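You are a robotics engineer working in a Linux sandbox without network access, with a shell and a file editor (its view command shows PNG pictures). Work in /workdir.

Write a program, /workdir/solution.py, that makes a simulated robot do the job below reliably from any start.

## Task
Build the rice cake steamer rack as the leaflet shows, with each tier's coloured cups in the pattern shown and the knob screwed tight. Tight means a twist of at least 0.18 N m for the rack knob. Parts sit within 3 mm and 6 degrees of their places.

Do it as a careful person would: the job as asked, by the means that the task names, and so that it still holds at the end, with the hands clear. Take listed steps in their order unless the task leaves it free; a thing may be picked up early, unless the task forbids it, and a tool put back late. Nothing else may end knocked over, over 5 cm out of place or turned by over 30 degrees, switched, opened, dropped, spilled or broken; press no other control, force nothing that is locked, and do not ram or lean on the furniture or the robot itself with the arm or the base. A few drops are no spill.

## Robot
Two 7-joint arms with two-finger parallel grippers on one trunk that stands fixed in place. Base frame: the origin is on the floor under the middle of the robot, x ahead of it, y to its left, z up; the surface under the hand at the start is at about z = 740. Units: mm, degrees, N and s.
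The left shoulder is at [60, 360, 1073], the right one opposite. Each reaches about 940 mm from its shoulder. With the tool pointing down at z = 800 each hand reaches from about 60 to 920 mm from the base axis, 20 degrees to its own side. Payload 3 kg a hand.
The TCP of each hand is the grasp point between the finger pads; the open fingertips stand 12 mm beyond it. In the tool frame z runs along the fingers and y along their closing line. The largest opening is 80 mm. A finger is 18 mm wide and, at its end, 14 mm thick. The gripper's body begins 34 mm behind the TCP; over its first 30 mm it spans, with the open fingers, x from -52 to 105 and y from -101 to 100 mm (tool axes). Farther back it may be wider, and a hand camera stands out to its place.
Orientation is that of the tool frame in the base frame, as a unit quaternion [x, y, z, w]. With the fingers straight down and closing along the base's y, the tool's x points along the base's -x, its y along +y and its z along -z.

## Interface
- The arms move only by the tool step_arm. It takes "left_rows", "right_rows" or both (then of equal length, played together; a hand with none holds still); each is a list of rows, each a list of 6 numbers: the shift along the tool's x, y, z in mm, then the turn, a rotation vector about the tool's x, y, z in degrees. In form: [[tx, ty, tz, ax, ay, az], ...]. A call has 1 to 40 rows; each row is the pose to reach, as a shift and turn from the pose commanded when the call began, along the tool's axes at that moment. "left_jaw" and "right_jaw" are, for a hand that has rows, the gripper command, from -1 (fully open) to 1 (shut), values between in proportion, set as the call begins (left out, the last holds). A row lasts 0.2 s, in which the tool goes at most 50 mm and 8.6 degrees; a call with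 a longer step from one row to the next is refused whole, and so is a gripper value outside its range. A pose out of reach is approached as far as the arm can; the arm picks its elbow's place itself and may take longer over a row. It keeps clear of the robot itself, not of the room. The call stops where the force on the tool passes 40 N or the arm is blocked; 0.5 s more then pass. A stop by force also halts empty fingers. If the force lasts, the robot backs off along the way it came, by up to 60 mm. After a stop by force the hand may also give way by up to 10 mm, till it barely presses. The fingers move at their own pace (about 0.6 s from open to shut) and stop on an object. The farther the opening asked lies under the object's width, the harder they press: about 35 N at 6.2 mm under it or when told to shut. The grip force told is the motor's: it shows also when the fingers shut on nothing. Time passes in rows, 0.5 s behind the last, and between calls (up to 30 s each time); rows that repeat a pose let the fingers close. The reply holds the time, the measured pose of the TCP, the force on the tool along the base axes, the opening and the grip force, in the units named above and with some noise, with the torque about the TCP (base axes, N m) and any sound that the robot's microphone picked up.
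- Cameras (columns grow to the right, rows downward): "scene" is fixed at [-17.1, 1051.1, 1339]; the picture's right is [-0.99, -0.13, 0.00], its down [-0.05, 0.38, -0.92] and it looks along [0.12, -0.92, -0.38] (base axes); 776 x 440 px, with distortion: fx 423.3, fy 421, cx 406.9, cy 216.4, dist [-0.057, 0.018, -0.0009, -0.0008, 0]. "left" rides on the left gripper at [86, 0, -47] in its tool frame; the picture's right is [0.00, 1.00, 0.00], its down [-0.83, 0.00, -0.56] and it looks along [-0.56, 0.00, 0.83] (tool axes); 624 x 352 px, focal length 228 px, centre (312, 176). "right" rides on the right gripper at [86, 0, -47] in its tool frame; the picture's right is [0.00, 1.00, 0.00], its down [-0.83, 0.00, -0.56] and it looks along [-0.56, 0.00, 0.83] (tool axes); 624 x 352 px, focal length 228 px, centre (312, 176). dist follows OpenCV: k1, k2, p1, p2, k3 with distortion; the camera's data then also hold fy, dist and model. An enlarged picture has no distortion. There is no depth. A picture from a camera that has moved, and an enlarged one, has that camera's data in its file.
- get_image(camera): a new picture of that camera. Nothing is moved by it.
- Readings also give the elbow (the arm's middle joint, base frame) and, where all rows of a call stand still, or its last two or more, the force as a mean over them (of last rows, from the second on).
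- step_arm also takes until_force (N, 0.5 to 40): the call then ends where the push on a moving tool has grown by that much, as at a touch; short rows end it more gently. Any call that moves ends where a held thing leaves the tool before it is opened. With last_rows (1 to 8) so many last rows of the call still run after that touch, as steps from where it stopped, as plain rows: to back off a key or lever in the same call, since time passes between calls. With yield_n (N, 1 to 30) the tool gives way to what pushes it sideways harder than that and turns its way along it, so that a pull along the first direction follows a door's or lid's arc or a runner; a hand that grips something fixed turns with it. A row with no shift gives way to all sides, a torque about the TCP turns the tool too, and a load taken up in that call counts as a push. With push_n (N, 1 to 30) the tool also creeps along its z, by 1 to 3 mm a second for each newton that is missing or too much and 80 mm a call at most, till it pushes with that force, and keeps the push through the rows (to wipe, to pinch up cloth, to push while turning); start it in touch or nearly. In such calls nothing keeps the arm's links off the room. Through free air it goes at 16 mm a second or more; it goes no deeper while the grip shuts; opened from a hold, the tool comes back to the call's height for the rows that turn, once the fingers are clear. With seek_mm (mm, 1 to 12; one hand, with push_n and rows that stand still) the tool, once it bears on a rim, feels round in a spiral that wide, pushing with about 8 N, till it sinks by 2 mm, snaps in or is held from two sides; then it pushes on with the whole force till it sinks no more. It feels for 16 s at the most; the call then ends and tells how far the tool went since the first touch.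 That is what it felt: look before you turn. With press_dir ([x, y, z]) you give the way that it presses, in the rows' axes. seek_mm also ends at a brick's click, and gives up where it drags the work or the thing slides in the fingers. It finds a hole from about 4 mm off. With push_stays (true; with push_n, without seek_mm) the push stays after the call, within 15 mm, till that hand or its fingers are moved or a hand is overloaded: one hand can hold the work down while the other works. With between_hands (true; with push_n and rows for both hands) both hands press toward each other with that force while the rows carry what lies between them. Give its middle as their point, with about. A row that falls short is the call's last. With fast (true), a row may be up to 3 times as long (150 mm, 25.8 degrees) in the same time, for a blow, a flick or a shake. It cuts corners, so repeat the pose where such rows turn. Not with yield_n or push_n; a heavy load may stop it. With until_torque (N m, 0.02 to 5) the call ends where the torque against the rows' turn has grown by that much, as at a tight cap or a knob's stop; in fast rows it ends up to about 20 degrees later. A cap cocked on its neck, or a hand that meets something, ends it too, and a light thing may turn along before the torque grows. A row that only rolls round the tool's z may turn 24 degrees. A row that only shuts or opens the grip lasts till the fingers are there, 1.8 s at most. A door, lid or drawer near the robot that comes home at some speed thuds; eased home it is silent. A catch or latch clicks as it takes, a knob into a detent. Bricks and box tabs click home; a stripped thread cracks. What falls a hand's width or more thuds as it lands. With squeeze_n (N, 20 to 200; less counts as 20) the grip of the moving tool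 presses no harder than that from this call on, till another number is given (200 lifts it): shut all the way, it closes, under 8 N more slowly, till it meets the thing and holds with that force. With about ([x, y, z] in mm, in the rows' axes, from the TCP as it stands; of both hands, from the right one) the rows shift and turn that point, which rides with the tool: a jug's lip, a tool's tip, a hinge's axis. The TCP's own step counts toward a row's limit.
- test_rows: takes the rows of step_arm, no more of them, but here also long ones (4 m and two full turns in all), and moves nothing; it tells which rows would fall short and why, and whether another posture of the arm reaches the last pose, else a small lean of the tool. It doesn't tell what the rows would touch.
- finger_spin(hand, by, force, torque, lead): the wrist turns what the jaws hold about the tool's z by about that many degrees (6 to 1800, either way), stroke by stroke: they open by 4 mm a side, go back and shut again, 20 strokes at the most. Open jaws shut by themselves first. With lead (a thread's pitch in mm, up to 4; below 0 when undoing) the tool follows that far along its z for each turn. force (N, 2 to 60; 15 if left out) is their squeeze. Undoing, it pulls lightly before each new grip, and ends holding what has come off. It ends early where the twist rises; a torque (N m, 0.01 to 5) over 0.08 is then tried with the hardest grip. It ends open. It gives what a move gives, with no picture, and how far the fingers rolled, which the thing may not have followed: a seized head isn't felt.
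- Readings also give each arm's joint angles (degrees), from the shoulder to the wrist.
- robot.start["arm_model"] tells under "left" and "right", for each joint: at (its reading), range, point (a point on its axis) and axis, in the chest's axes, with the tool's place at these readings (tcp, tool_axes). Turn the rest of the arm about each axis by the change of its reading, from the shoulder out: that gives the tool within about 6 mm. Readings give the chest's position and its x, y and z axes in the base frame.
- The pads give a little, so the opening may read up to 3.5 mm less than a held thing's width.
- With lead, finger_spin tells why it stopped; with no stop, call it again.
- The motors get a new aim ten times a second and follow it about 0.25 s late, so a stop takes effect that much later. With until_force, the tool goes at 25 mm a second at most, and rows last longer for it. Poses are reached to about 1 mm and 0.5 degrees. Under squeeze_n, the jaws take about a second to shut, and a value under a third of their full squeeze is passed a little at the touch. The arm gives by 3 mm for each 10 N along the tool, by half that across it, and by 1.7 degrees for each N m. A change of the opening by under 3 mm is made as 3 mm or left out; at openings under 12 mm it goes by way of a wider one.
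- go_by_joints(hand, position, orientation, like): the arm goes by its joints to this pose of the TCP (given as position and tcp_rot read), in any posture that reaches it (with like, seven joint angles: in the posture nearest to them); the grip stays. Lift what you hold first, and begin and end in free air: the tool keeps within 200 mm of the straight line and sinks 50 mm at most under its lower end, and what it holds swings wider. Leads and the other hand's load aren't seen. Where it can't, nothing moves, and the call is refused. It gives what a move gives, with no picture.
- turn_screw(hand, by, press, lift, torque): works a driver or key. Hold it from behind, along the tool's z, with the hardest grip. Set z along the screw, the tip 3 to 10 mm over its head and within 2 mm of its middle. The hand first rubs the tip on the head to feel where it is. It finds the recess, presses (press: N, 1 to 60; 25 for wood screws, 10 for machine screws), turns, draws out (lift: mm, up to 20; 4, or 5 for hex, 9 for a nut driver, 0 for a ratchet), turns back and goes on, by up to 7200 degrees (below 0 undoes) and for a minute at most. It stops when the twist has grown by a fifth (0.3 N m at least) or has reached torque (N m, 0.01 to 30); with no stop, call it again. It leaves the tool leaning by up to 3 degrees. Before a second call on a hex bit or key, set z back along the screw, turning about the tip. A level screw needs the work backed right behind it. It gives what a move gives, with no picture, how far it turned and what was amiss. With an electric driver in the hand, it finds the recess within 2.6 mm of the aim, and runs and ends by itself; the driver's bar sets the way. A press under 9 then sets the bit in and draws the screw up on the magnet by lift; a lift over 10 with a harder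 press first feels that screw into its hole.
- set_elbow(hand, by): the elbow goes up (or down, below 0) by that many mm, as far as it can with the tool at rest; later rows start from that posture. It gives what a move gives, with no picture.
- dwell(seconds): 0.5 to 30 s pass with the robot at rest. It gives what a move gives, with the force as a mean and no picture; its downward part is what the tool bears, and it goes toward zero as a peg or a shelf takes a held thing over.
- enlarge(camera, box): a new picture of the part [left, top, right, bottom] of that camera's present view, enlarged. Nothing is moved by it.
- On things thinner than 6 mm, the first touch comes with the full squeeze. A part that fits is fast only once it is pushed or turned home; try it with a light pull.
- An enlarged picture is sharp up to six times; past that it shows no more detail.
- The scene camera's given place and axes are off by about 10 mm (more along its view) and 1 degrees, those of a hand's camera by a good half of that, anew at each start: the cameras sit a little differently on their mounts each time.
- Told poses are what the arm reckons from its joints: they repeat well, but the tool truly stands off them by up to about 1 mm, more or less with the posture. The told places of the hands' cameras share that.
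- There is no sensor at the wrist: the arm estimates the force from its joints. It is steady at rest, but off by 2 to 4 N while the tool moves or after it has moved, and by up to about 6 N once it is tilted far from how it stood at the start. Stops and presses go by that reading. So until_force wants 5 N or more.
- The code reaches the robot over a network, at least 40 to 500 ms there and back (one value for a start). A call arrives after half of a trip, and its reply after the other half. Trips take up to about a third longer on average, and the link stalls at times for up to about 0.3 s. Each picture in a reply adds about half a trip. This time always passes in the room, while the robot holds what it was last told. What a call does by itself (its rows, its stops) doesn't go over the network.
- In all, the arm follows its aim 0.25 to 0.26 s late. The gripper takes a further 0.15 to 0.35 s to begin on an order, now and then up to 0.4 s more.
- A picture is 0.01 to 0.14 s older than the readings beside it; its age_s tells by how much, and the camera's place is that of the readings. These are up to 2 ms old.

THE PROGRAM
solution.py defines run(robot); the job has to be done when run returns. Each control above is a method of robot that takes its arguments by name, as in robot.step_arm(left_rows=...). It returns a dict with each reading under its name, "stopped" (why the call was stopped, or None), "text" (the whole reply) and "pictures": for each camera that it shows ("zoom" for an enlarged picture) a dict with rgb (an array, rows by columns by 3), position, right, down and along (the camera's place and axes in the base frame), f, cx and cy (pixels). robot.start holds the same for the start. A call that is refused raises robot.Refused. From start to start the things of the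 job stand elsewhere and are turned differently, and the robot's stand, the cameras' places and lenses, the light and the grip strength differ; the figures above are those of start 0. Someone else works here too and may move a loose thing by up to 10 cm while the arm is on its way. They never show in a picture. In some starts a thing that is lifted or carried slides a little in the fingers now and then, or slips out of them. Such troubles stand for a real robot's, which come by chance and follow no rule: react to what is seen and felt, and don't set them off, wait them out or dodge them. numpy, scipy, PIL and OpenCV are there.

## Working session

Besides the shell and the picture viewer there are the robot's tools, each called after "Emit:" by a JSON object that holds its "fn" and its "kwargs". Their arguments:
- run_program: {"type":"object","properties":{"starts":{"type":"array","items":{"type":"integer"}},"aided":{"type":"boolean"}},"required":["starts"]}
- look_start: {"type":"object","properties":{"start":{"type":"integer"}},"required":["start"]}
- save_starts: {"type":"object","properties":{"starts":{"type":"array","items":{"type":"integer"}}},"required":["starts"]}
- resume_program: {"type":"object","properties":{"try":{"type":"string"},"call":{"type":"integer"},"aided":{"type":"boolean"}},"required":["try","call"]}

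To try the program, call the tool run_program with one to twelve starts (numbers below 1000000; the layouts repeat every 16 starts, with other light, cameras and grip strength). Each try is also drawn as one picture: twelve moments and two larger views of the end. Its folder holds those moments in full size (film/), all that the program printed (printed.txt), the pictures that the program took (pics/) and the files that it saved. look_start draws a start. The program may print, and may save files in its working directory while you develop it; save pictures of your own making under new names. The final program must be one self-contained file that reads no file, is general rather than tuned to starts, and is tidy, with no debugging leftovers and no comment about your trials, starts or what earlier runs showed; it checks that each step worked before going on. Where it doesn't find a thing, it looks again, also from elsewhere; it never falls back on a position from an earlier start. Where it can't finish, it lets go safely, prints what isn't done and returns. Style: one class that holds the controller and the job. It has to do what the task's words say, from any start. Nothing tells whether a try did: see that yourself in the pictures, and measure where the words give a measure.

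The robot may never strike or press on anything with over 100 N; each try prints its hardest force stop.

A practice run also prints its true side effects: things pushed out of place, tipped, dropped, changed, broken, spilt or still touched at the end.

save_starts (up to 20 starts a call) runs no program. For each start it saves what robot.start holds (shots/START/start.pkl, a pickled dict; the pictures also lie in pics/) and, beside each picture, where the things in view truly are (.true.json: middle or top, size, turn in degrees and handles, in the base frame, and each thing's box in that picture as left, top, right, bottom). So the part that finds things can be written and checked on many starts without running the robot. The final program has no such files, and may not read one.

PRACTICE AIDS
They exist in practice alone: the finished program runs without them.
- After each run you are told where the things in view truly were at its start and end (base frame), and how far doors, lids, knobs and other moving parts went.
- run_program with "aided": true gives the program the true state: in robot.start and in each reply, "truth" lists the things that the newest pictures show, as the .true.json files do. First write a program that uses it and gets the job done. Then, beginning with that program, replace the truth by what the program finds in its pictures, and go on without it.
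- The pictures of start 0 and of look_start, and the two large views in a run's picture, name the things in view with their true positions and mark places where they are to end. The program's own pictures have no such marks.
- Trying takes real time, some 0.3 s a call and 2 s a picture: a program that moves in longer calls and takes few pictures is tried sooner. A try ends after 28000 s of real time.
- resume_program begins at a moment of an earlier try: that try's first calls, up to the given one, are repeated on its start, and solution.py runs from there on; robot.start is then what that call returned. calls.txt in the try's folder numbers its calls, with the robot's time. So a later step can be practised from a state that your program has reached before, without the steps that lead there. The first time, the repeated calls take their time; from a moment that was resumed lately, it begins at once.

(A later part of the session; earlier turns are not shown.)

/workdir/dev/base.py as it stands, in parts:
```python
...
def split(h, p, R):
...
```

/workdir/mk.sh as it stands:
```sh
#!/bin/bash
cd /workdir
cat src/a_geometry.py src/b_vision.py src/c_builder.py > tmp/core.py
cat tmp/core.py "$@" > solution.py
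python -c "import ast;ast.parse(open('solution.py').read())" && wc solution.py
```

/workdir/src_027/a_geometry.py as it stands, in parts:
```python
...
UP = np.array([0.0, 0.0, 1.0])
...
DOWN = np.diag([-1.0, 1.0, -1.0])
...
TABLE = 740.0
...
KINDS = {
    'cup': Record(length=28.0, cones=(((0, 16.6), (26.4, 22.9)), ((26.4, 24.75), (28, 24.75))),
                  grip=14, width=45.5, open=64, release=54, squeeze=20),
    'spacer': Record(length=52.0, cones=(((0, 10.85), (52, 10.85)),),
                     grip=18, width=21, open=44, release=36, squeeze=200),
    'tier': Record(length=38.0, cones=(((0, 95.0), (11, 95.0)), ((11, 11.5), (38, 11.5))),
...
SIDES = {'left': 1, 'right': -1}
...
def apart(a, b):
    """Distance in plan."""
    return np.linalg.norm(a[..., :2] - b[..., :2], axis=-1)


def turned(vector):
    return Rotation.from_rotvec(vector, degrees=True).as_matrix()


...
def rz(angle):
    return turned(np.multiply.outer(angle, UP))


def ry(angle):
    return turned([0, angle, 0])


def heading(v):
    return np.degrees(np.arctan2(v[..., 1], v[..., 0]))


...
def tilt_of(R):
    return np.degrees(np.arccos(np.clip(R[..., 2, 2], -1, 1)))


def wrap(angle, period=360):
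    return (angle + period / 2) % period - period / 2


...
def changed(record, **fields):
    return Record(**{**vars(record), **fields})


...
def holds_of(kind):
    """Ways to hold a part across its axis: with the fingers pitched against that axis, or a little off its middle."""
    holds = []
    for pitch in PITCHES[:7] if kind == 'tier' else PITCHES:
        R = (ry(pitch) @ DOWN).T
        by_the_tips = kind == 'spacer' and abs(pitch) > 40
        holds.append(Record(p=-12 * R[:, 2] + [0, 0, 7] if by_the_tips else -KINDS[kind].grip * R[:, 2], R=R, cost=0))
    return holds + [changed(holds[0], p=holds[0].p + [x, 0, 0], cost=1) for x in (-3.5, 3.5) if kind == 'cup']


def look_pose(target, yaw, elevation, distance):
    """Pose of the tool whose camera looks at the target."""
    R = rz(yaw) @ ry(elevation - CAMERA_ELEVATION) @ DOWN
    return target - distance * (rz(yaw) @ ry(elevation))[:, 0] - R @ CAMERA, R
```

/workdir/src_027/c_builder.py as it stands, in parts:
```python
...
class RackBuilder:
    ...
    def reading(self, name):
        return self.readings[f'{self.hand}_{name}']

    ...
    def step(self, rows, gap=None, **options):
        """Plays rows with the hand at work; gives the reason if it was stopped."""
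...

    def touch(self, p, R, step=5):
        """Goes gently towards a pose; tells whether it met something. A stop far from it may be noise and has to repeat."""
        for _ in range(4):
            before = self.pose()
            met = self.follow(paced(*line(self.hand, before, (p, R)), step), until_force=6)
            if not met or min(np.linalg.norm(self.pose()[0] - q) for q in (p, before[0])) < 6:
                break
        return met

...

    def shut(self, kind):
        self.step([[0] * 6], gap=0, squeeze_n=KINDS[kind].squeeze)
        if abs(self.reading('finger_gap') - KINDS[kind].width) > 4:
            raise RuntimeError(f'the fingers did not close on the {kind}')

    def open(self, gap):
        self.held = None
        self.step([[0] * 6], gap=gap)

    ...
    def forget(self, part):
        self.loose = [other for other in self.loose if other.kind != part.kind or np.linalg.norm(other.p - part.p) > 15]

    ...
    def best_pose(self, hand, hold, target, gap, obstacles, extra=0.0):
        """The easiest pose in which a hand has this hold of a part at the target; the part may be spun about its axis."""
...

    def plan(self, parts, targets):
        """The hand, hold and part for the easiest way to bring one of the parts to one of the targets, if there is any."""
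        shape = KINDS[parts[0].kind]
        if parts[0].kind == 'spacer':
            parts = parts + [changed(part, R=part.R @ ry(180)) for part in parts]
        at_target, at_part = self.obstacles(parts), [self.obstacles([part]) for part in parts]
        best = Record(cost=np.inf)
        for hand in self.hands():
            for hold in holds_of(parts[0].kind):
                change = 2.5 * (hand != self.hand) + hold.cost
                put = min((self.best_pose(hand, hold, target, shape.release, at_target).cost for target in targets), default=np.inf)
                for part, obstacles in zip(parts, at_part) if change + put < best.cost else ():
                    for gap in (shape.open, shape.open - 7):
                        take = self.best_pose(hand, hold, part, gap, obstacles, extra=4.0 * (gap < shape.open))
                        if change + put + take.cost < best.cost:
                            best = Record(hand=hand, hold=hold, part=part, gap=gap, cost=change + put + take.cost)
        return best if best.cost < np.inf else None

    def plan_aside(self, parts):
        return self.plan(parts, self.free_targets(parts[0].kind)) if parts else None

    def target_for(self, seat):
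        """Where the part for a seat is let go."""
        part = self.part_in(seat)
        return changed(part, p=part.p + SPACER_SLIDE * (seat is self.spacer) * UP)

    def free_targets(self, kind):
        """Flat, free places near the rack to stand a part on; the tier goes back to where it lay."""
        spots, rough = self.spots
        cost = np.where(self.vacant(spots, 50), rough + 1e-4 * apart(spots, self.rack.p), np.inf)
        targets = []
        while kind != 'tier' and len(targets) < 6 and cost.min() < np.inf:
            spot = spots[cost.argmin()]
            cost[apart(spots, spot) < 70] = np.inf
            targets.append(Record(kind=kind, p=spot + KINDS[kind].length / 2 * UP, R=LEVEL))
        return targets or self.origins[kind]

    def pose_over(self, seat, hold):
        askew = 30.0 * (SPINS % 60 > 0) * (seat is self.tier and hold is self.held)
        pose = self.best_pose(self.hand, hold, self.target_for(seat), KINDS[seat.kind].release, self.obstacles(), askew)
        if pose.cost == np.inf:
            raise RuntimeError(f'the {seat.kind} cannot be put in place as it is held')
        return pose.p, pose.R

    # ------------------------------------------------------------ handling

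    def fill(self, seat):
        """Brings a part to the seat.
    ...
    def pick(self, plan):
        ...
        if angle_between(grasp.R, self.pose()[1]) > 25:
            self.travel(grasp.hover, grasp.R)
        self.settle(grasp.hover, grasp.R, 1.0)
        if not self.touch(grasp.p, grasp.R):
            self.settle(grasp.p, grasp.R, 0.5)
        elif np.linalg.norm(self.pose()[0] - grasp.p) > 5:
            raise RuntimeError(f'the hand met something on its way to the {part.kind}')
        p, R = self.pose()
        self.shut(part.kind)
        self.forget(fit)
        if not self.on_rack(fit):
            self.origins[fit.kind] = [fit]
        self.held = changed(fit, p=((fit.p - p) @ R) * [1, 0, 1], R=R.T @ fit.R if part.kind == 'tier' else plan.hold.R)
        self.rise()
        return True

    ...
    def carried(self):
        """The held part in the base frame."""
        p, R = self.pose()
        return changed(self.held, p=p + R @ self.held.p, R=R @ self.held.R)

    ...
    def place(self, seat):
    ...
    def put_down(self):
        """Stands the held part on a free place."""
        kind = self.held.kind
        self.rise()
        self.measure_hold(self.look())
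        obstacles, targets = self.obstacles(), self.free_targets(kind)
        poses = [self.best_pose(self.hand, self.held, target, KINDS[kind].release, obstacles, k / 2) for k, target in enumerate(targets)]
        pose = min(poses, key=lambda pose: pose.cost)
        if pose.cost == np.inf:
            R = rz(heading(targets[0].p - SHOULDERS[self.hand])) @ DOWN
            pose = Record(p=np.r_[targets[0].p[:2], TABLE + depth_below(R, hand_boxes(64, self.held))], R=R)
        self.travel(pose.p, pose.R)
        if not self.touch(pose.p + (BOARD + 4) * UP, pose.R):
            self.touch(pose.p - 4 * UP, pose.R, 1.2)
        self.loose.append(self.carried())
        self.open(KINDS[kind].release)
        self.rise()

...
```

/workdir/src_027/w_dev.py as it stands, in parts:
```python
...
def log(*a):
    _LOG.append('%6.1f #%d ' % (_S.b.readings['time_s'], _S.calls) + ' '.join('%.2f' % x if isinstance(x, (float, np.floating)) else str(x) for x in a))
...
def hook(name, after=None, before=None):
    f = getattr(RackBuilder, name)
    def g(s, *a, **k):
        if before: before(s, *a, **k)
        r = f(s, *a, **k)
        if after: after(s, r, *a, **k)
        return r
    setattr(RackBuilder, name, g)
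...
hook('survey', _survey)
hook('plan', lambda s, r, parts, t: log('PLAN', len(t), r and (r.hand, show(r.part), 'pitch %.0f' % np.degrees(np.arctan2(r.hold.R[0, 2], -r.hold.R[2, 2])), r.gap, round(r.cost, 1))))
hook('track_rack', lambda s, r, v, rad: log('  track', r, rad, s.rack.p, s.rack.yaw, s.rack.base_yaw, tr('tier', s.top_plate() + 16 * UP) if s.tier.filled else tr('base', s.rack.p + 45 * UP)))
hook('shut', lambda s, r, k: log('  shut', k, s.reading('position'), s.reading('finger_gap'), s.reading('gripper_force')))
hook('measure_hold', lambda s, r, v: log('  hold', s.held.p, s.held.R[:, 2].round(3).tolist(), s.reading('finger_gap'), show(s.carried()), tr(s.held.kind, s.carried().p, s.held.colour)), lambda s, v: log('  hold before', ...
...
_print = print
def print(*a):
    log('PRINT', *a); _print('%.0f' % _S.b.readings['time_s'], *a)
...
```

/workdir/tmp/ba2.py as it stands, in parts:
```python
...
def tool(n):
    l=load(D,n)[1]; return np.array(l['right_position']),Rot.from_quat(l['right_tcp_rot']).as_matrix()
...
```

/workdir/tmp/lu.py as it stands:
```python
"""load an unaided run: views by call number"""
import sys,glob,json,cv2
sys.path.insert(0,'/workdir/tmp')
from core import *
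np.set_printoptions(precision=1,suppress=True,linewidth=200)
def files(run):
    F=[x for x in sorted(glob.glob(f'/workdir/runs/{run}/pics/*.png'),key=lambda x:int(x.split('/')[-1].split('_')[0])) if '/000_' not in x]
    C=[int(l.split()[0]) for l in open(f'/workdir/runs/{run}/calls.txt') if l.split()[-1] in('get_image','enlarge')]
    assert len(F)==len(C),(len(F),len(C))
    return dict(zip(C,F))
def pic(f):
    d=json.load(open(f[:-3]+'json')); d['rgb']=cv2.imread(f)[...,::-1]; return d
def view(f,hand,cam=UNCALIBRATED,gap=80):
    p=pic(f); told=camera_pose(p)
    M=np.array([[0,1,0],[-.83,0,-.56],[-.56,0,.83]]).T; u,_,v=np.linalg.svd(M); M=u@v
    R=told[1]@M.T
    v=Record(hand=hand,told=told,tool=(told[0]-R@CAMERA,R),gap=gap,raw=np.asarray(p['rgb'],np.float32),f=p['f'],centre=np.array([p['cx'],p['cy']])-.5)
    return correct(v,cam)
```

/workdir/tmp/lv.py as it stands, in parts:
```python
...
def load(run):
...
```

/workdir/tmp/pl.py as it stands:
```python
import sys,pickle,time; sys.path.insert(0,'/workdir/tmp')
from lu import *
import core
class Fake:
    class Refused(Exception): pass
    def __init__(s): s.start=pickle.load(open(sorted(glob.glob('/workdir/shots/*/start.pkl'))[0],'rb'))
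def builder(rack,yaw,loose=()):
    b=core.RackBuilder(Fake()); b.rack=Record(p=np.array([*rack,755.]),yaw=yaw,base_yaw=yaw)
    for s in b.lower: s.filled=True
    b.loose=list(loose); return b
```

```bash
cd /workdir && python - <<'E'
import re
def sub(f,a,b):
    s=open(f).read(); assert s.count(a)==1,(a,s.count(a)); open(f,'w').write(s.replace(a,b))
A,C='src/a_geometry.py','src/c_builder.py'
sub(A,'''-KINDS[kind].grip * R[:, 2], R=R, cost=0))
    return holds + [changed(holds[0], p=holds[0].p + [x, 0, 0], cost=1) for x in (-3.5, 3.5) if kind == 'cup']
''','''-KINDS[kind].grip * R[:, 2],
                            R=R, wider=0, cost=0))
    return holds + [changed(holds[0], p=holds[0].p + [x, 0, 0], cost=1) for x in (-3.5, 3.5) if kind == 'cup']


def flat_holds():
    """Ways to take a lying spacer from above and lay it down again: across it, or with a wider gap by its ends."""
    shape = KINDS['spacer']
    return ([Record(p=np.array([x, 0, 5.0]), R=ry(90), wider=0, cost=abs(x) / 7) for x in (0, -14, 14)]
            + [Record(p=5 * UP, R=turned([90, 0, 0]), wider=shape.length - shape.width, cost=2)])
''')
sub(C,'''    def shut(self, kind):
        self.step([[0] * 6], gap=0, squeeze_n=KINDS[kind].squeeze)
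        if abs(self.reading('finger_gap') - KINDS[kind].width) > 4:''','''    def shut(self, kind, wider=0):
        self.step([[0] * 6], gap=0, squeeze_n=KINDS[kind].squeeze)
        if abs(self.reading('finger_gap') - KINDS[kind].width - wider) > 4:''')
sub(C,'''    def plan(self, parts, targets):''','''    def plan(self, parts, targets, holds=None):''')
sub(C,'''            for hold in holds_of(parts[0].kind):
                change = 2.5 * (hand != self.hand) + hold.cost
                put = min((self.best_pose(hand, hold, target, shape.release, at_target).cost for target in targets), default=np.inf)
                for part, obstacles in zip(parts, at_part) if change + put < best.cost else ():
                    for gap in (shape.open, shape.open - 7):
                        take = self.best_pose(hand, hold, part, gap, obstacles, extra=4.0 * (gap < shape.open))
''','''            for hold in holds or holds_of(parts[0].kind):
                change, release, wide = 2.5 * (hand != self.hand) + hold.cost, shape.release + hold.wider, shape.open + hold.wider
                put = min((self.best_pose(hand, hold, target, release, at_target).cost for target in targets), default=np.inf)
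                for part, obstacles in zip(parts, at_part) if change + put < best.cost else ():
                    for gap in (wide, wide - 7):
                        take = self.best_pose(hand, hold, part, gap, obstacles, extra=4.0 * (gap < wide))
''')
sub(C,'''        return self.plan(parts, self.free_targets(parts[0].kind)) if parts else None
''','''        """A plan to stand one of the parts on a free place or, failing that, to lay a spacer there."""
        if not parts:
            return None
        plan = self.plan(parts, self.free_targets(parts[0].kind))
        return plan if plan or parts[0].kind != 'spacer' else self.plan(parts, self.lying_targets(), flat_holds())
''')
sub(C,'''        return targets or self.origins[kind]
''','''        return targets or self.origins[kind]

    def lying_targets(self):
        """Ways to lay the spacer on a free place, those first from which it goes most easily to the rod."""
        def cost(target):
            plan = self.plan([target], [self.target_for(self.spacer)])
            return plan.cost if plan else np.inf

        targets = [changed(spot, p=np.r_[spot.p[:2], TABLE + KINDS['spacer'].width / 2], R=rz(yaw) @ ry(90))
                   for spot in self.free_targets('spacer') for yaw in (0, 60, 120)]
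        return [changed(target, R=rz(flip) @ target.R) for target in sorted(targets, key=cost)[:4] for flip in (0, 180)]
''')
sub(C,'''        self.shut(part.kind)
        self.forget(fit)''','''        self.shut(part.kind, plan.hold.wider)
        self.forget(fit)''')
sub(C,'''        self.held = changed(fit, p=((fit.p - p) @ R) * [1, 0, 1], R=R.T @ fit.R if part.kind == 'tier' else plan.hold.R)
''','''        self.held = changed(fit, p=((fit.p - p) @ R) * [1, 0, 1], R=R.T @ fit.R if part.kind == 'tier' else plan.hold.R,
                            wider=plan.hold.wider, flat=abs(plan.hold.R[2, 2]) < 0.1)
''')
sub(C,'''        """Stands the held part on a free place."""
        kind = self.held.kind
''','''        """Stands the held part on a free place, or lays it there if it is held flat."""
        kind, release = self.held.kind, KINDS[self.held.kind].release + self.held.wider
''')
sub(C,'''        obstacles, targets = self.obstacles(), self.free_targets(kind)
        poses = [self.best_pose(self.hand, self.held, target, KINDS[kind].release, obstacles, k / 2) for k, target in enumerate(targets)]
''','''        obstacles, targets = self.obstacles(), self.lying_targets() if self.held.flat else self.free_targets(kind)
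        poses = [self.best_pose(self.hand, self.held, target, release, obstacles, k / 2) for k, target in enumerate(targets)]
''')
sub(C,'''        self.loose.append(self.carried())
        self.open(KINDS[kind].release)
''','''        self.loose.insert(0, self.carried())
        self.open(release)
''')
sub('src/w_dev.py',"hook('shut', lambda s, r, k: log","hook('shut', lambda s, r, k, *a: log")
sub('src/w_dev.py',"lambda s, r, parts, t: log('PLAN', len(t), r","lambda s, r, parts, t, *h: log('PLAN', len(t), len(h), r and r.hold.wider, r")
E
./mk.sh && cat > tmp/cov2.py <<'E'
import sys; sys.path.insert(0,'/workdir/tmp')
from pl import *
S=pickle.load(open('/workdir/tmp/scenes.pkl','rb'))
res=pickle.load(open('/workdir/tmp/cov.pkl','rb'))
res.append(('027_start2068',Record(kind='spacer',colour=None,p=np.array([363,-27,750.8]),R=rz(103)@ry(90)),'none',0))
memo={}
for run,sp,k,c in res:
    if k!='none': continue
    rack,leaf,spots,loose=S[run]
    b=builder(rack.p[:2],rack.yaw); b.leaflet,b.spots=leaf,spots
    b.loose=[q for q in loose if q.kind!='spacer']+[sp]
    t=time.time()
    if run not in memo: memo[run]=b.lying_targets(); print('  targets',[(q.p[:2].tolist(),round(heading(q.R[:,2])),round(b.plan([q],[b.target_for(b.spacer)]).cost)) for q in memo[run][::2]],round(time.time()-t))
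    a=b.plan([sp],memo[run],flat_holds())
    print(run,sp.p,'d%.0f'%apart(sp.p,rack.p),'rel%.0f'%wrap(heading(sp.R[:,2])-heading(sp.p-rack.p),180),a and (a.hand,a.hold.p[0],a.hold.wider,a.gap,round(a.cost)),flush=True)
E
python tmp/cov2.py
```

```text
 1504  9527 75768 solution.py
  targets [([664.0, 356.0], 120, 18), ([504.0, 372.0], 60, 18), ([664.0, 356.0], 60, 19), ([392.0, -140.0], 0, 19)] 4
027_start2000 [ 453.1 -229.3  750.9] d136 rel67 ('left', np.float64(0.0), 31.0, 75.0, 14)
027_start2000 [ 461.8 -209.2  750.9] d120 rel-85 ('left', np.float64(0.0), 31.0, 75.0, 17)
027_start2000 [ 435.6 -205.1  750.9] d144 rel-75 ('left', np.float64(0.0), 31.0, 75.0, 13)
027_start2000 [ 456.6 -248.6  750.9] d143 rel-76 ('left', np.float64(0.0), 31.0, 75.0, 13)
027_start2000 [ 448.6 -263.4  750.9] d158 rel77 ('left', np.float64(0.0), 31.0, 75.0, 13)
  targets [([392.0, -60.0], 60, 18), ([456.0, 276.0], 60, 18), ([552.0, 180.0], 0, 18), ([392.0, -60.0], 120, 20)] 4
027_start2017 [ 509.8 -222.4  750.9] d156 rel89 ('left', np.float64(0.0), 31.0, 75.0, 13)
  targets [([664.0, 372.0], 120, 18), ([376.0, -28.0], 60, 18), ([664.0, 372.0], 60, 18), ([376.0, -28.0], 120, 21)] 4
027_start2034 [ 415.2 -380.4  750.9] d323 rel46 ('right', np.float64(0.0), 31.0, 75.0, 16)
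027_start2034 [ 378.2 -287.5  750.9] d271 rel-2 ('left', np.float64(14.0), 0, 44, 13)
027_start2034 [ 369.  -292.6  750.9] d281 rel-5 ('left', np.float64(0.0), 0, 44, 11)
027_start2034 [ 388.  -284.7  750.9] d262 rel58 ('left', np.float64(0.0), 31.0, 75.0, 15)
  targets [([360.0, -108.0], 0, 20), ([696.0, -332.0], 120, 21), ([360.0, -188.0], 120, 22), ([360.0, 100.0], 0, 22)] 4
027_start2068 [362.1  16.  750.9] d128 rel86 ('right', np.float64(0.0), 31.0, 75.0, 18)
027_start2068 [379.7 -64.1 750.9] d125 rel-81 ('left', np.float64(0.0), 31.0, 75.0, 19)
027_start2068 [524.2 119.1 750.9] d127 rel31 ('left', np.float64(0.0), 0, 44, 18)
  targets [([392.0, -44.0], 60, 18), ([488.0, -236.0], 0, 18), ([440.0, 196.0], 120, 19), ([392.0, -44.0], 120, 20)] 4
027_start2085 [484.9 -19.7 750.9] d114 rel85 ('left', np.float64(0.0), 31.0, 75.0, 18)
  targets [([424.0, -172.0], 0, 19), ([440.0, -60.0], 60, 20), ([424.0, -172.0], 120, 20), ([408.0, -252.0], 120, 20)] 5
027_start2102 [416.4  32.8 750.9] d147 rel88 ('left', np.float64(0.0), 31.0, 75.0, 13)
  targets [([472.0, -364.0], 0, 21), ([472.0, -364.0], 120, 21), ([680.0, -316.0], 120, 21), ([568.0, -236.0], 120, 21)] 4
027_start2119 [ 259.9 -241.3  750.9] d386 rel-52 None
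027_start2119 [ 236.9 -268.7  750.9] d421 rel14 None
027_start2119 [ 309.7 -165.   750.9] d295 rel32 ('left', np.float64(0.0), 31.0, 75.0, 19)
027_start2119 [433.  -32.9 750.9] d119 rel-69 ('left', np.float64(0.0), 31.0, 75.0, 21)
027_start2119 [ 307.8 -236.7  750.9] d357 rel-75 ('left', np.float64(0.0), 0, 44, 18)
027_start2119 [ 300.9 -203.7  750.9] d332 rel60 ('right', np.float64(0.0), 31.0, 75.0, 21)
027_start2119 [ 304.  -237.9  750.9] d360 rel-90 ('left', np.float64(-14.0), 0, 44, 22)
027_start2119 [ 319.8 -195.1  750.9] d315 rel49 ('left', np.float64(0.0), 31.0, 75.0, 20)
027_start2119 [ 337.3 -226.   750.9] d334 rel66 ('right', np.float64(0.0), 31.0, 75.0, 20)
  targets [([392.0, 36.0], 60, 18), ([424.0, -364.0], 60, 20), ([520.0, -380.0], 60, 20), ([392.0, 36.0], 120, 20)] 4
027_start2136 [495.8 156.7 750.9] d156 rel27 ('left', np.float64(14.0), 0, 44, 20)
027_start2136 [472.5 141.9 750.9] d164 rel-60 ('left', np.float64(0.0), 0, 44, 18)
  targets [([536.0, 340.0], 60, 18), ([408.0, -188.0], 60, 19), ([424.0, -108.0], 0, 20), ([424.0, -108.0], 120, 21)] 4
027_start2153 [ 721.6 -248.4  750.9] d164 rel26 ('right', np.float64(0.0), 0, 44, 14)
027_start2153 [ 713.6 -220.3  750.9] d144 rel63 None
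027_start2153 [ 660.4 -291.1  750.9] d152 rel48 ('right', np.float64(0.0), 31.0, 75.0, 20)
027_start2153 [ 663.4 -237.6  750.9] d111 rel85 ('right', np.float64(0.0), 31.0, 75.0, 21)
027_start2153 [ 700.1 -235.   750.9] d139 rel-66 ('right', np.float64(0.0), 31.0, 75.0, 18)
027_start2153 [ 694.  -267.5  750.9] d154 rel-78 ('right', np.float64(0.0), 31.0, 75.0, 17)
027_start2153 [ 694.8 -243.6  750.9] d139 rel14 ('right', np.float64(0.0), 0, 44, 14)
027_start2153 [ 721.7 -328.2  750.9] d218 rel81 ('right', np.float64(-14.0), 0, 44, 16)
027_start2153 [ 693.2 -230.9  750.9] d131 rel89 ('right', np.float64(0.0), 31.0, 75.0, 18)
027_start2153 [ 683.8 -202.9  750.9] d110 rel-78 ('right', np.float64(0.0), 31.0, 75.0, 24)
027_start2153 [ 580.1 -294.4  750.9] d133 rel-4 ('right', np.float64(0.0), 0, 44, 15)
027_start2153 [ 715.6 -233.8  750.9] d152 rel-18 None
  targets [([360.0, 36.0], 60, 18), ([376.0, -60.0], 120, 18), ([376.0, -60.0], 60, 18), ([376.0, -172.0], 120, 20)] 5
027_start2187 [445.7 -16.8 750.9] d115 rel-71 ('left', np.float64(0.0), 31.0, 75.0, 19)
027_start2068 [363.  -27.  750.8] d128 rel-88 ('right', np.float64(0.0), 31.0, 75.0, 16)
```

```bash
cd /workdir && head -c 1500 runs/027_start2119/printed.txt; grep -n -i "stop\|force" runs/027_start2119/calls.txt | head -5 | cut -c1-200; python - <<'E'
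import sys; sys.path.insert(0,'/workdir/tmp')
from lu import *
F=files('027_start2119')
T={int(l.split()[0]):l.split()[1] for l in open('/workdir/runs/027_start2119/calls.txt')}
prev=0
for c,f in F.items():
    if c<30 or c>330: continue
    v=view(f,'left')
    print(c,T[c],f.split('/')[-1][:-4].split('_')[1][0],np.round(v.tool[0]).astype(int).tolist(),'ln%d'%tilt_of(v.tool[1]@DOWN),end=' | ')
E
```

```text
Setback: the cup did not go home
Setback: no green cup is in sight and in reach
The knob takes 0.43 N m.
The rack is built.
31 51.6 z [454, 55, 932] ln10 | 33 55.1 z [390, 132, 912] ln14 | 35 58.5 z [484, 99, 932] ln10 | 37 71.0 l [660, 304, 897] ln0 | 39 73.5 z [660, 304, 826] ln1 | 50 90.0 l [536, 45, 911] ln0 | 57 99.0 l [536, 46, 786] ln0 | 60 102.6 l [536, 46, 895] ln0 | 62 105.9 l [688, 394, 898] ln1 | 64 108.5 z [689, 394, 826] ln1 | 73 123.6 l [485, 7, 911] ln0 | 77 129.5 l [485, 8, 786] ln0 | 80 133.1 l [485, 8, 896] ln0 | 82 137.3 l [400, 525, 902] ln7 | 84 139.6 z [401, 525, 835] ln7 | 96 157.9 l [528, 110, 910] ln0 | 100 163.8 l [529, 110, 786] ln0 | 103 167.7 l [529, 110, 896] ln0 | 105 170.5 l [560, 224, 897] ln2 | 107 172.8 z [560, 224, 832] ln2 | 116 187.0 l [426, 34, 912] ln0 | 119 192.4 l [427, 35, 786] ln0 | 122 196.0 l [427, 34, 895] ln0 | 125 205.9 r [267, 221, 901] ln8 | 127 208.4 z [265, 220, 827] ln8 | 133 222.8 r [470, 136, 923] ln24 | 141 233.3 r [468, 135, 788] ln35 | 144 236.8 r [469, 136, 925] ln34 | 151 246.0 r [469, 135, 787] ln33 | 154 249.6 r [468, 136, 924] ln33 | 162 259.8 r [468, 135, 787] ln35 | 164 262.3 r [468, 135, 924] ln35 | 170 279.6 r [420, -380, 1058] ln18 | 172 281.9 r [670, -359, 1058] ln18 | 174 284.6 r [639, -90, 1060] ln18 | 176 286.7 r [431, -90, 1057] ln18 | 179 292.4 l [421, 441, 1059] ln18 | 181 295.4 l [671, 422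, 1059] ln18 | 183 298.0 l [643, 150, 1060] ln18 | 185 301.0 l [432, 149, 1059] ln18 | 187 303.4 l [467, 74, 934] ln16 | 189 306.5 l [474, 114, 920] ln4 | 192 322.1 r [577, -157, 898] ln2 | 194 324.6 z [578, -159, 831] ln2 | 197 329.6 r [438, -448, 1059] ln18 | 199 331.9 r [689, -429, 1057] ln18 | 201 334.6 r [659, -160, 1060] ln18 | 203 336.8 r [449, -161, 1059] ln18 | 206 341.9 l [440, 371, 1059] ln18 | 208 344.3 l [689, 350, 1059] ln18 | 210 347.0 l [660, 81, 1059] ln18 | 212 349.2 l [450, 80, 1058] ln18 | 214 351.5 l [467, 69, 935] ln16 | 216 354.6 l [452, 106, 920] ln4 | 219 369.7 r [590, -243, 898] ln3 | 221 372.2 z [591, -243, 832] ln3 | 232 388.9 r [469, 136, 911] ln0 | 237 395.9 r [469, 136, 784] ln2 | 240 399.8 r [468, 136, 896] ln2 | 242 403.0 r [398, 340, 895] ln1 | 244 405.5 z [398, 340, 831] ln2 | 253 420.6 r [415, 98, 910] ln0 | 261 430.8 r [415, 98, 785] ln1 | 264 434.6 r [414, 99, 914] ln7 | 272 444.8 r [415, 99, 784] ln3 | 275 448.4 r [415, 99, 895] ln3 | 277 452.9 r [477, 62, 934] ln16 | 279 456.0 r [439, 54, 919] ln3 | 282 467.1 l [268, -293, 901] ln16 | 284 469.4 z [271, -293, 840] ln16 | 291 482.7 l [477, 72, 932] ln16 | 303 502.1 l [468, 69, 935] ln15 | 305 505.3 l [454, 106, 920] ln3 | 309 510.9 l [479, 71, 895] ln0 | 311 513.2 l [424, -166, 895] ln0 | 313 515.6 l [425, -166, 834] ln0 | 321 528.0 l [479, 70, 915] ln0 | 328 541.6 l [469, 68, 991] ln15 | 330 544.8 l [454, 105, 975] ln4 | 
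```

```bash
cd /workdir && python - <<'E'
import sys; sys.path.insert(0,'/workdir/tmp')
from lu import *
F=files('027_start2119')
ims=[]
for c in (125,127,133,141,144,162,164,192,194,219,253,261):
    im=cv2.imread(F[c]); im=cv2.resize(im,(624,352))[:,112:512].copy(); cv2.putText(im,str(c),(3,15),0,.5,(0,255,255),1); ims.append(im)
cv2.imwrite('tmp/v.png',np.vstack([np.hstack(ims[i:i+4]) for i in range(0,12,4)]))
E
sed -n 123,170p runs/027_start2119/calls.txt | awk '{printf "%s:%s:%s ", $1,$2, substr($4,1,3)}'
```

```text
123:200.3:ste 124:205.8:ste 125:205.9:get 126:208.3:ste 127:208.4:enl 128:209.6:ste 129:212.7:ste 130:214.5:ste 131:217.0:ste 132:222.7:ste 133:222.8:get 134:224.2:ste 135:227.1:ste 136:228.1:ste 137:229.2:ste 138:230.2:ste 139:231.3:ste 140:233.1:ste 141:233.3:get 142:235.7:ste 143:236.7:ste 144:236.8:get 145:238.0:ste 146:240.9:ste 147:241.9:ste 148:243.0:ste 149:244.0:ste 150:245.9:ste 151:246.0:get 152:248.4:ste 153:249.4:ste 154:249.6:get 155:250.8:ste 156:253.6:ste 157:254.7:ste 158:255.7:ste 159:256.8:ste 160:257.8:ste 161:259.6:ste 162:259.8:get 163:262.2:ste 164:262.3:get 165:266.7:ste 166:273.8:ste 167:274.8:ste 168:276.8:ste 169:279.4:ste 170:279.6:get 
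```

View /workdir/tmp/v.png

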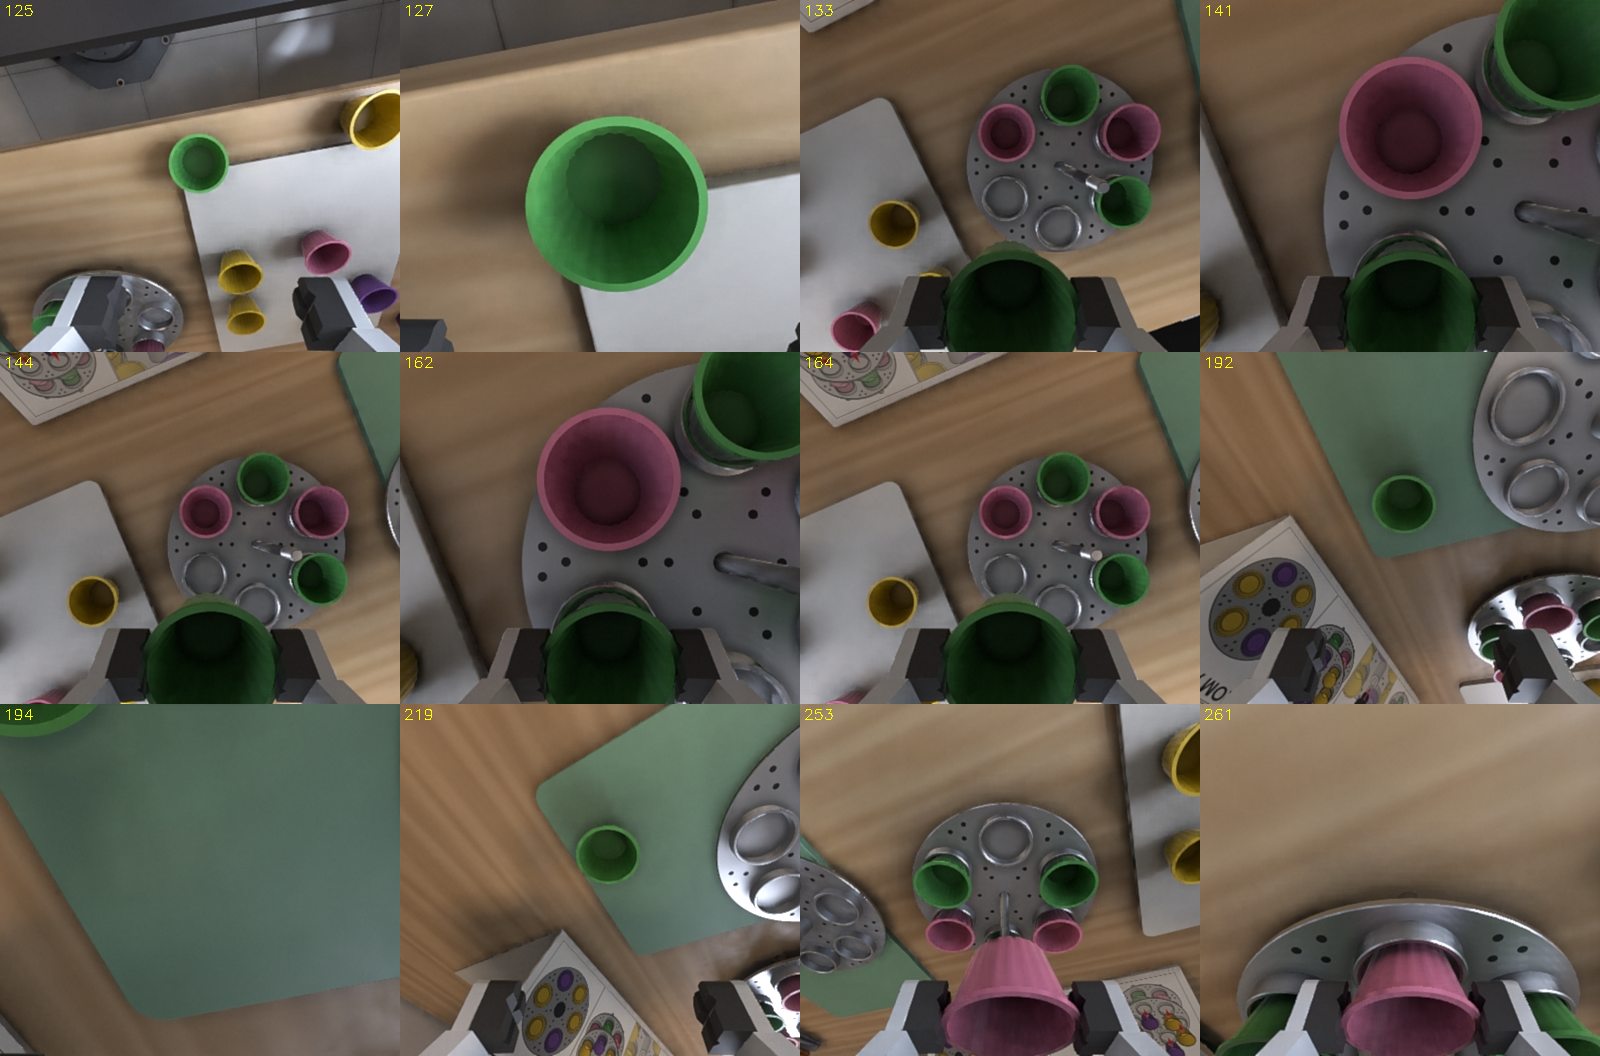

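```bash
cd /workdir && sed -i 's/def touch(self, p, R, step=5):/def touch(self, p, R, step=3):/' src/c_builder.py && grep -n "self.touch(\|sunk(" src/c_builder.py && cat > src/w_stop.py <<'E'

def _stop(s, r):
    if s.spacer.filled: raise KeyboardInterrupt
hook('inspect', _stop)
_run = run
def run(robot):
    try: _run(robot)
    except KeyboardInterrupt: _print('spacer is on')
E
./mk.sh src/w_dev.py src/w_stop.py
```

```text
547:        if not self.touch(grasp.p, grasp.R):
604:        self.touch(p + 0.3 * UP, R)
613:        def sunk(depth, step):
614:            met = self.touch(np.r_[self.pose()[0][:2], meeting[2] - depth], R, step)
619:        if sunk(5.5, 2)[0] < 3.5:
624:        depth, met = sunk(home + 5 * (seat is not self.spacer), 4)
639:        if not self.touch(pose.p + (BOARD + 4) * UP, pose.R):
640:            self.touch(pose.p - 4 * UP, pose.R, 1.2)
663:        if self.touch(p, R):
 1598 10261 81963 solution.py
```

Emit:
{"fn": "resume_program", "kwargs": {"try": "027_start2068", "call": 225, "aided": true}}

```text
start 2068: the program crashed; ended at 356 s after 0 calls; force stops 0; side effects: none; picture: runs/028_start2068/film.png
truly, at the start (base frame, mm): steamer rack base middle [492.0, 1.0, 800.0], turned -81.0 degrees; pink cake cup middle [276.0, 375.0, 759.0], turned -171.0 degrees; green cake cup middle [273.0, 186.0, 759.0], turned 87.0 degrees; pink cake cup middle [375.0, 475.0, 754.0], turned -149.0 degrees; green cake cup middle [291.0, 451.0, 754.0], turned 36.0 degrees; pink cake cup middle [606.0, 211.0, 762.0], turned 180.0 degrees; green cake cup middle [709.0, 335.0, 754.0], turned 8.0 degrees; yellow cake cup middle [414.0, 186.0, 762.0], turned 25.0 degrees; yellow cake cup middle [581.0, 298.0, 762.0], turned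 -117.0 degrees; purple cake cup middle [390.0, 337.0, 762.0], turned -173.0 degrees; yellow cake cup middle [491.0, 197.0, 762.0], turned -90.0 degrees; yellow cake cup middle [325.0, 280.0, 762.0], turned -90.0 degrees; purple cake cup middle [491.0, 363.0, 762.0], turned -90.0 degrees; spacer tube middle [355.0, 18.0, 766.0], turned 173.0 degrees; steamer rack tier middle [501.0, -233.0, 767.0], turned -178.0 degrees; rack knob middle [358.0, -404.0, 755.0], turned -65.0 degrees
truly, at the end (base frame, mm): steamer rack base middle [492.0, 1.0, 800.0], turned -81.0 degrees; pink cake cup middle [542.0, 42.0, 770.0], turned -61.0 degrees; green cake cup middle [442.0, -39.0, 770.0], turned -66.0 degrees; pink cake cup middle [433.0, 25.0, 770.0], turned -110.0 degrees; green cake cup middle [482.0, 64.0, 770.0], turned 115.0 degrees; pink cake cup middle [501.0, -62.0, 770.0], turned 108.0 degrees; green cake cup middle [550.0, -21.0, 770.0], turned 7.0 degrees; yellow cake cup middle [414.0, 186.0, 762.0], turned 25.0 degrees; yellow cake cup middle [581.0, 298.0, 762.0], turned -117.0 degrees; purple cake cup middle [390.0, 337.0, 762.0], turned -173.0 degrees; yellow cake cup middle [491.0, 197.0, 762.0], turned -90.0 degrees; yellow cake cup middle [325.0, 280.0, 762.0], turned -90.0 degrees; purple cake cup middle [491.0, 363.0, 762.0], turned -90.0 degrees; spacer tube middle [366.0, -23.0, 750.0], turned -165.0 degrees; steamer rack tier middle [501.0, -233.0, 767.0], turned -178.0 degrees; rack knob middle [358.0, -404.0, 755.0], turned -65.0 degrees
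Traceback (most recent call last):
  File "solution.py", line 1597, in run
    try: _run(robot)
         ~~~~^^^^^^^
  File "solution.py", line 1581, in run
    b = _S.b = RackBuilder(Proxy(robot)); t0 = time.time()
               ~~~~~~~~~~~^^^^^^^^^^^^^^
  File "solution.py", line 785, in __init__
    (p, R), (eye, axes) = self.pose(hand), camera_pose(robot.start['pictures'][hand])
                                                       ~~~~~~~~~~~~~~~~~~~~~~~^^^^^^
KeyError: 'right'
```

```bash
cd /workdir && cat >> src/w_stop.py <<'E'
_run2 = run
def run(robot):
    if len(robot.start.get('pictures', {})) < 2:
        pics = {h: robot.get_image(camera=h)['pictures'][h] for h in SIDES}
        robot.start = {**robot.dwell(seconds=0.5), 'pictures': pics}
    _run2(robot)
E
./mk.sh src/w_dev.py src/w_stop.py
```

```text
 1604 10285 82202 solution.py
```

Emit:
{"fn": "resume_program", "kwargs": {"try": "027_start2068", "call": 225, "aided": true}}

```text
start 2068: the program ran to its end; ended at 445 s after 58 calls; force stops 0; side effects: none; picture: runs/029_start2068/film.png
truly, at the start (base frame, mm): steamer rack base middle [492.0, 1.0, 800.0], turned -81.0 degrees; pink cake cup middle [276.0, 375.0, 759.0], turned -171.0 degrees; green cake cup middle [273.0, 186.0, 759.0], turned 87.0 degrees; pink cake cup middle [375.0, 475.0, 754.0], turned -149.0 degrees; green cake cup middle [291.0, 451.0, 754.0], turned 36.0 degrees; pink cake cup middle [606.0, 211.0, 762.0], turned 180.0 degrees; green cake cup middle [709.0, 335.0, 754.0], turned 8.0 degrees; yellow cake cup middle [414.0, 186.0, 762.0], turned 25.0 degrees; yellow cake cup middle [581.0, 298.0, 762.0], turned -117.0 degrees; purple cake cup middle [390.0, 337.0, 762.0],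 turned -173.0 degrees; yellow cake cup middle [491.0, 197.0, 762.0], turned -90.0 degrees; yellow cake cup middle [325.0, 280.0, 762.0], turned -90.0 degrees; purple cake cup middle [491.0, 363.0, 762.0], turned -90.0 degrees; spacer tube middle [355.0, 18.0, 766.0], turned 173.0 degrees; steamer rack tier middle [501.0, -233.0, 767.0], turned -178.0 degrees; rack knob middle [358.0, -404.0, 755.0], turned -65.0 degrees
truly, at the end (base frame, mm): steamer rack base middle [492.0, 1.0, 800.0], turned -81.0 degrees; pink cake cup middle [542.0, 42.0, 770.0], turned -61.0 degrees; green cake cup middle [442.0, -39.0, 770.0], turned -66.0 degrees; pink cake cup middle [433.0, 25.0, 770.0], turned -110.0 degrees; green cake cup middle [482.0, 64.0, 770.0], turned 115.0 degrees; pink cake cup middle [501.0, -62.0, 770.0], turned 108.0 degrees; green cake cup middle [550.0, -21.0, 770.0], turned 7.0 degrees; yellow cake cup middle [414.0, 186.0, 762.0], turned 25.0 degrees; yellow cake cup middle [581.0, 298.0, 762.0], turned -117.0 degrees; purple cake cup middle [390.0, 337.0, 762.0], turned -173.0 degrees; yellow cake cup middle [491.0, 197.0, 762.0], turned -90.0 degrees; yellow cake cup middle [325.0, 280.0, 762.0], turned -90.0 degrees; purple cake cup middle [491.0, 363.0, 762.0], turned -90.0 degrees; spacer tube middle [366.0, -23.0, 750.0], turned -165.0 degrees; steamer rack tier middle [501.0, -233.0, 767.0], turned -178.0 degrees; rack knob middle [358.0, -404.0, 755.0], turned -65.0 degrees
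truly, parts that move: white cake box right front ear turns from 90 (shut) to 0 (open) degrees: -0 at the start, -0 to -0 on the way, -0 at the end
408 Setback: no green cup is in sight and in reach
^^^
  File "solution.py", line 1250, in cost
    plan = self.plan([target], [self.target_for(self.spacer)])
  File "solution.py", line 1537, in g
    if after: after(s, r, *a, **k)
              ~~~~~^^^^^^^^^^^^^^^
  File "solution.py", line 1551, in <lambda>
    hook('plan', lambda s, r, parts, t, *h: log('PLAN', len(t), len(h), r and r.hold.wider, r and (r.hand, show(r.part), 'pitch %.0f' % np.degrees(np.arctan2(r.hold.R[0, 2], -r.hold.R[2, 2])), r.gap, round(r.cost, 1))))
                                                                                                           ~~~~^^^^^^^^
  File "solution.py", line 1531, in show
    def show(q): return '%s %s %s tilt%.1f q%.2f' % (q.colour or '', q.kind, q.p, tilt_of(q.R), getattr(q, 'quality', -1))
                                                     ^^^^^^^^
AttributeError: 'types.SimpleNamespace' object has no attribute 'colour'

real 165 s, 55 calls
```

```bash
cd /workdir && sed -i "s/(q.colour or '', q.kind, q.p, tilt_of/(getattr(q, 'colour', '') or '', q.kind, q.p, tilt_of/" src/w_dev.py && ./mk.sh src/w_dev.py src/w_stop.py
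```

```text
 1604 10287 82218 solution.py
```

Emit:
{"fn": "resume_program", "kwargs": {"try": "027_start2068", "call": 225, "aided": true}}

```text
start 2068: the program ran to its end; ended at 560 s after 109 calls; force stops 0; side effects: none; picture: runs/030_start2068/film.png
truly, at the start (base frame, mm): steamer rack base middle [492.0, 1.0, 800.0], turned -81.0 degrees; pink cake cup middle [276.0, 375.0, 759.0], turned -171.0 degrees; green cake cup middle [273.0, 186.0, 759.0], turned 87.0 degrees; pink cake cup middle [375.0, 475.0, 754.0], turned -149.0 degrees; green cake cup middle [291.0, 451.0, 754.0], turned 36.0 degrees; pink cake cup middle [606.0, 211.0, 762.0], turned 180.0 degrees; green cake cup middle [709.0, 335.0, 754.0], turned 8.0 degrees; yellow cake cup middle [414.0, 186.0, 762.0], turned 25.0 degrees; yellow cake cup middle [581.0, 298.0, 762.0], turned -117.0 degrees; purple cake cup middle [390.0, 337.0, 762.0], turned -173.0 degrees; yellow cake cup middle [491.0, 197.0, 762.0], turned -90.0 degrees; yellow cake cup middle [325.0, 280.0, 762.0], turned -90.0 degrees; purple cake cup middle [491.0, 363.0, 762.0], turned -90.0 degrees; spacer tube middle [355.0, 18.0, 766.0], turned 173.0 degrees; steamer rack tier middle [501.0, -233.0, 767.0], turned -178.0 degrees; rack knob middle [358.0, -404.0, 755.0], turned -65.0 degrees
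truly, at the end (base frame, mm): steamer rack base middle [492.0, 0.0, 800.0], turned -81.0 degrees; pink cake cup middle [543.0, 41.0, 770.0], turned -61.0 degrees; green cake cup middle [443.0, -40.0, 770.0], turned -66.0 degrees; pink cake cup middle [433.0, 23.0, 770.0], turned -110.0 degrees; green cake cup middle [482.0, 63.0, 770.0], turned 115.0 degrees; pink cake cup middle [502.0, -63.0, 770.0], turned 108.0 degrees; green cake cup middle [551.0, -23.0, 770.0], turned 7.0 degrees; yellow cake cup middle [414.0, 186.0, 762.0], turned 25.0 degrees; yellow cake cup middle [581.0, 298.0, 762.0], turned -117.0 degrees; purple cake cup middle [390.0, 337.0, 762.0], turned -173.0 degrees; yellow cake cup middle [491.0, 197.0, 762.0], turned -90.0 degrees; yellow cake cup middle [325.0, 280.0, 762.0], turned -90.0 degrees; purple cake cup middle [491.0, 363.0, 762.0], turned -90.0 degrees; spacer tube middle [492.0, 0.0, 782.0], turned -18.0 degrees; steamer rack tier middle [501.0, -233.0, 767.0], turned -178.0 degrees; rack knob middle [358.0, -404.0, 755.0], turned -65.0 degrees
truly, parts that move: white cake box right front ear turns from 90 (shut) to 0 (open) degrees: -0 at the start, -0 to -0 on the way, -0 at the end
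408 Setback: no green cup is in sight and in reach
real 397 s, 106 calls
spacer is on
```

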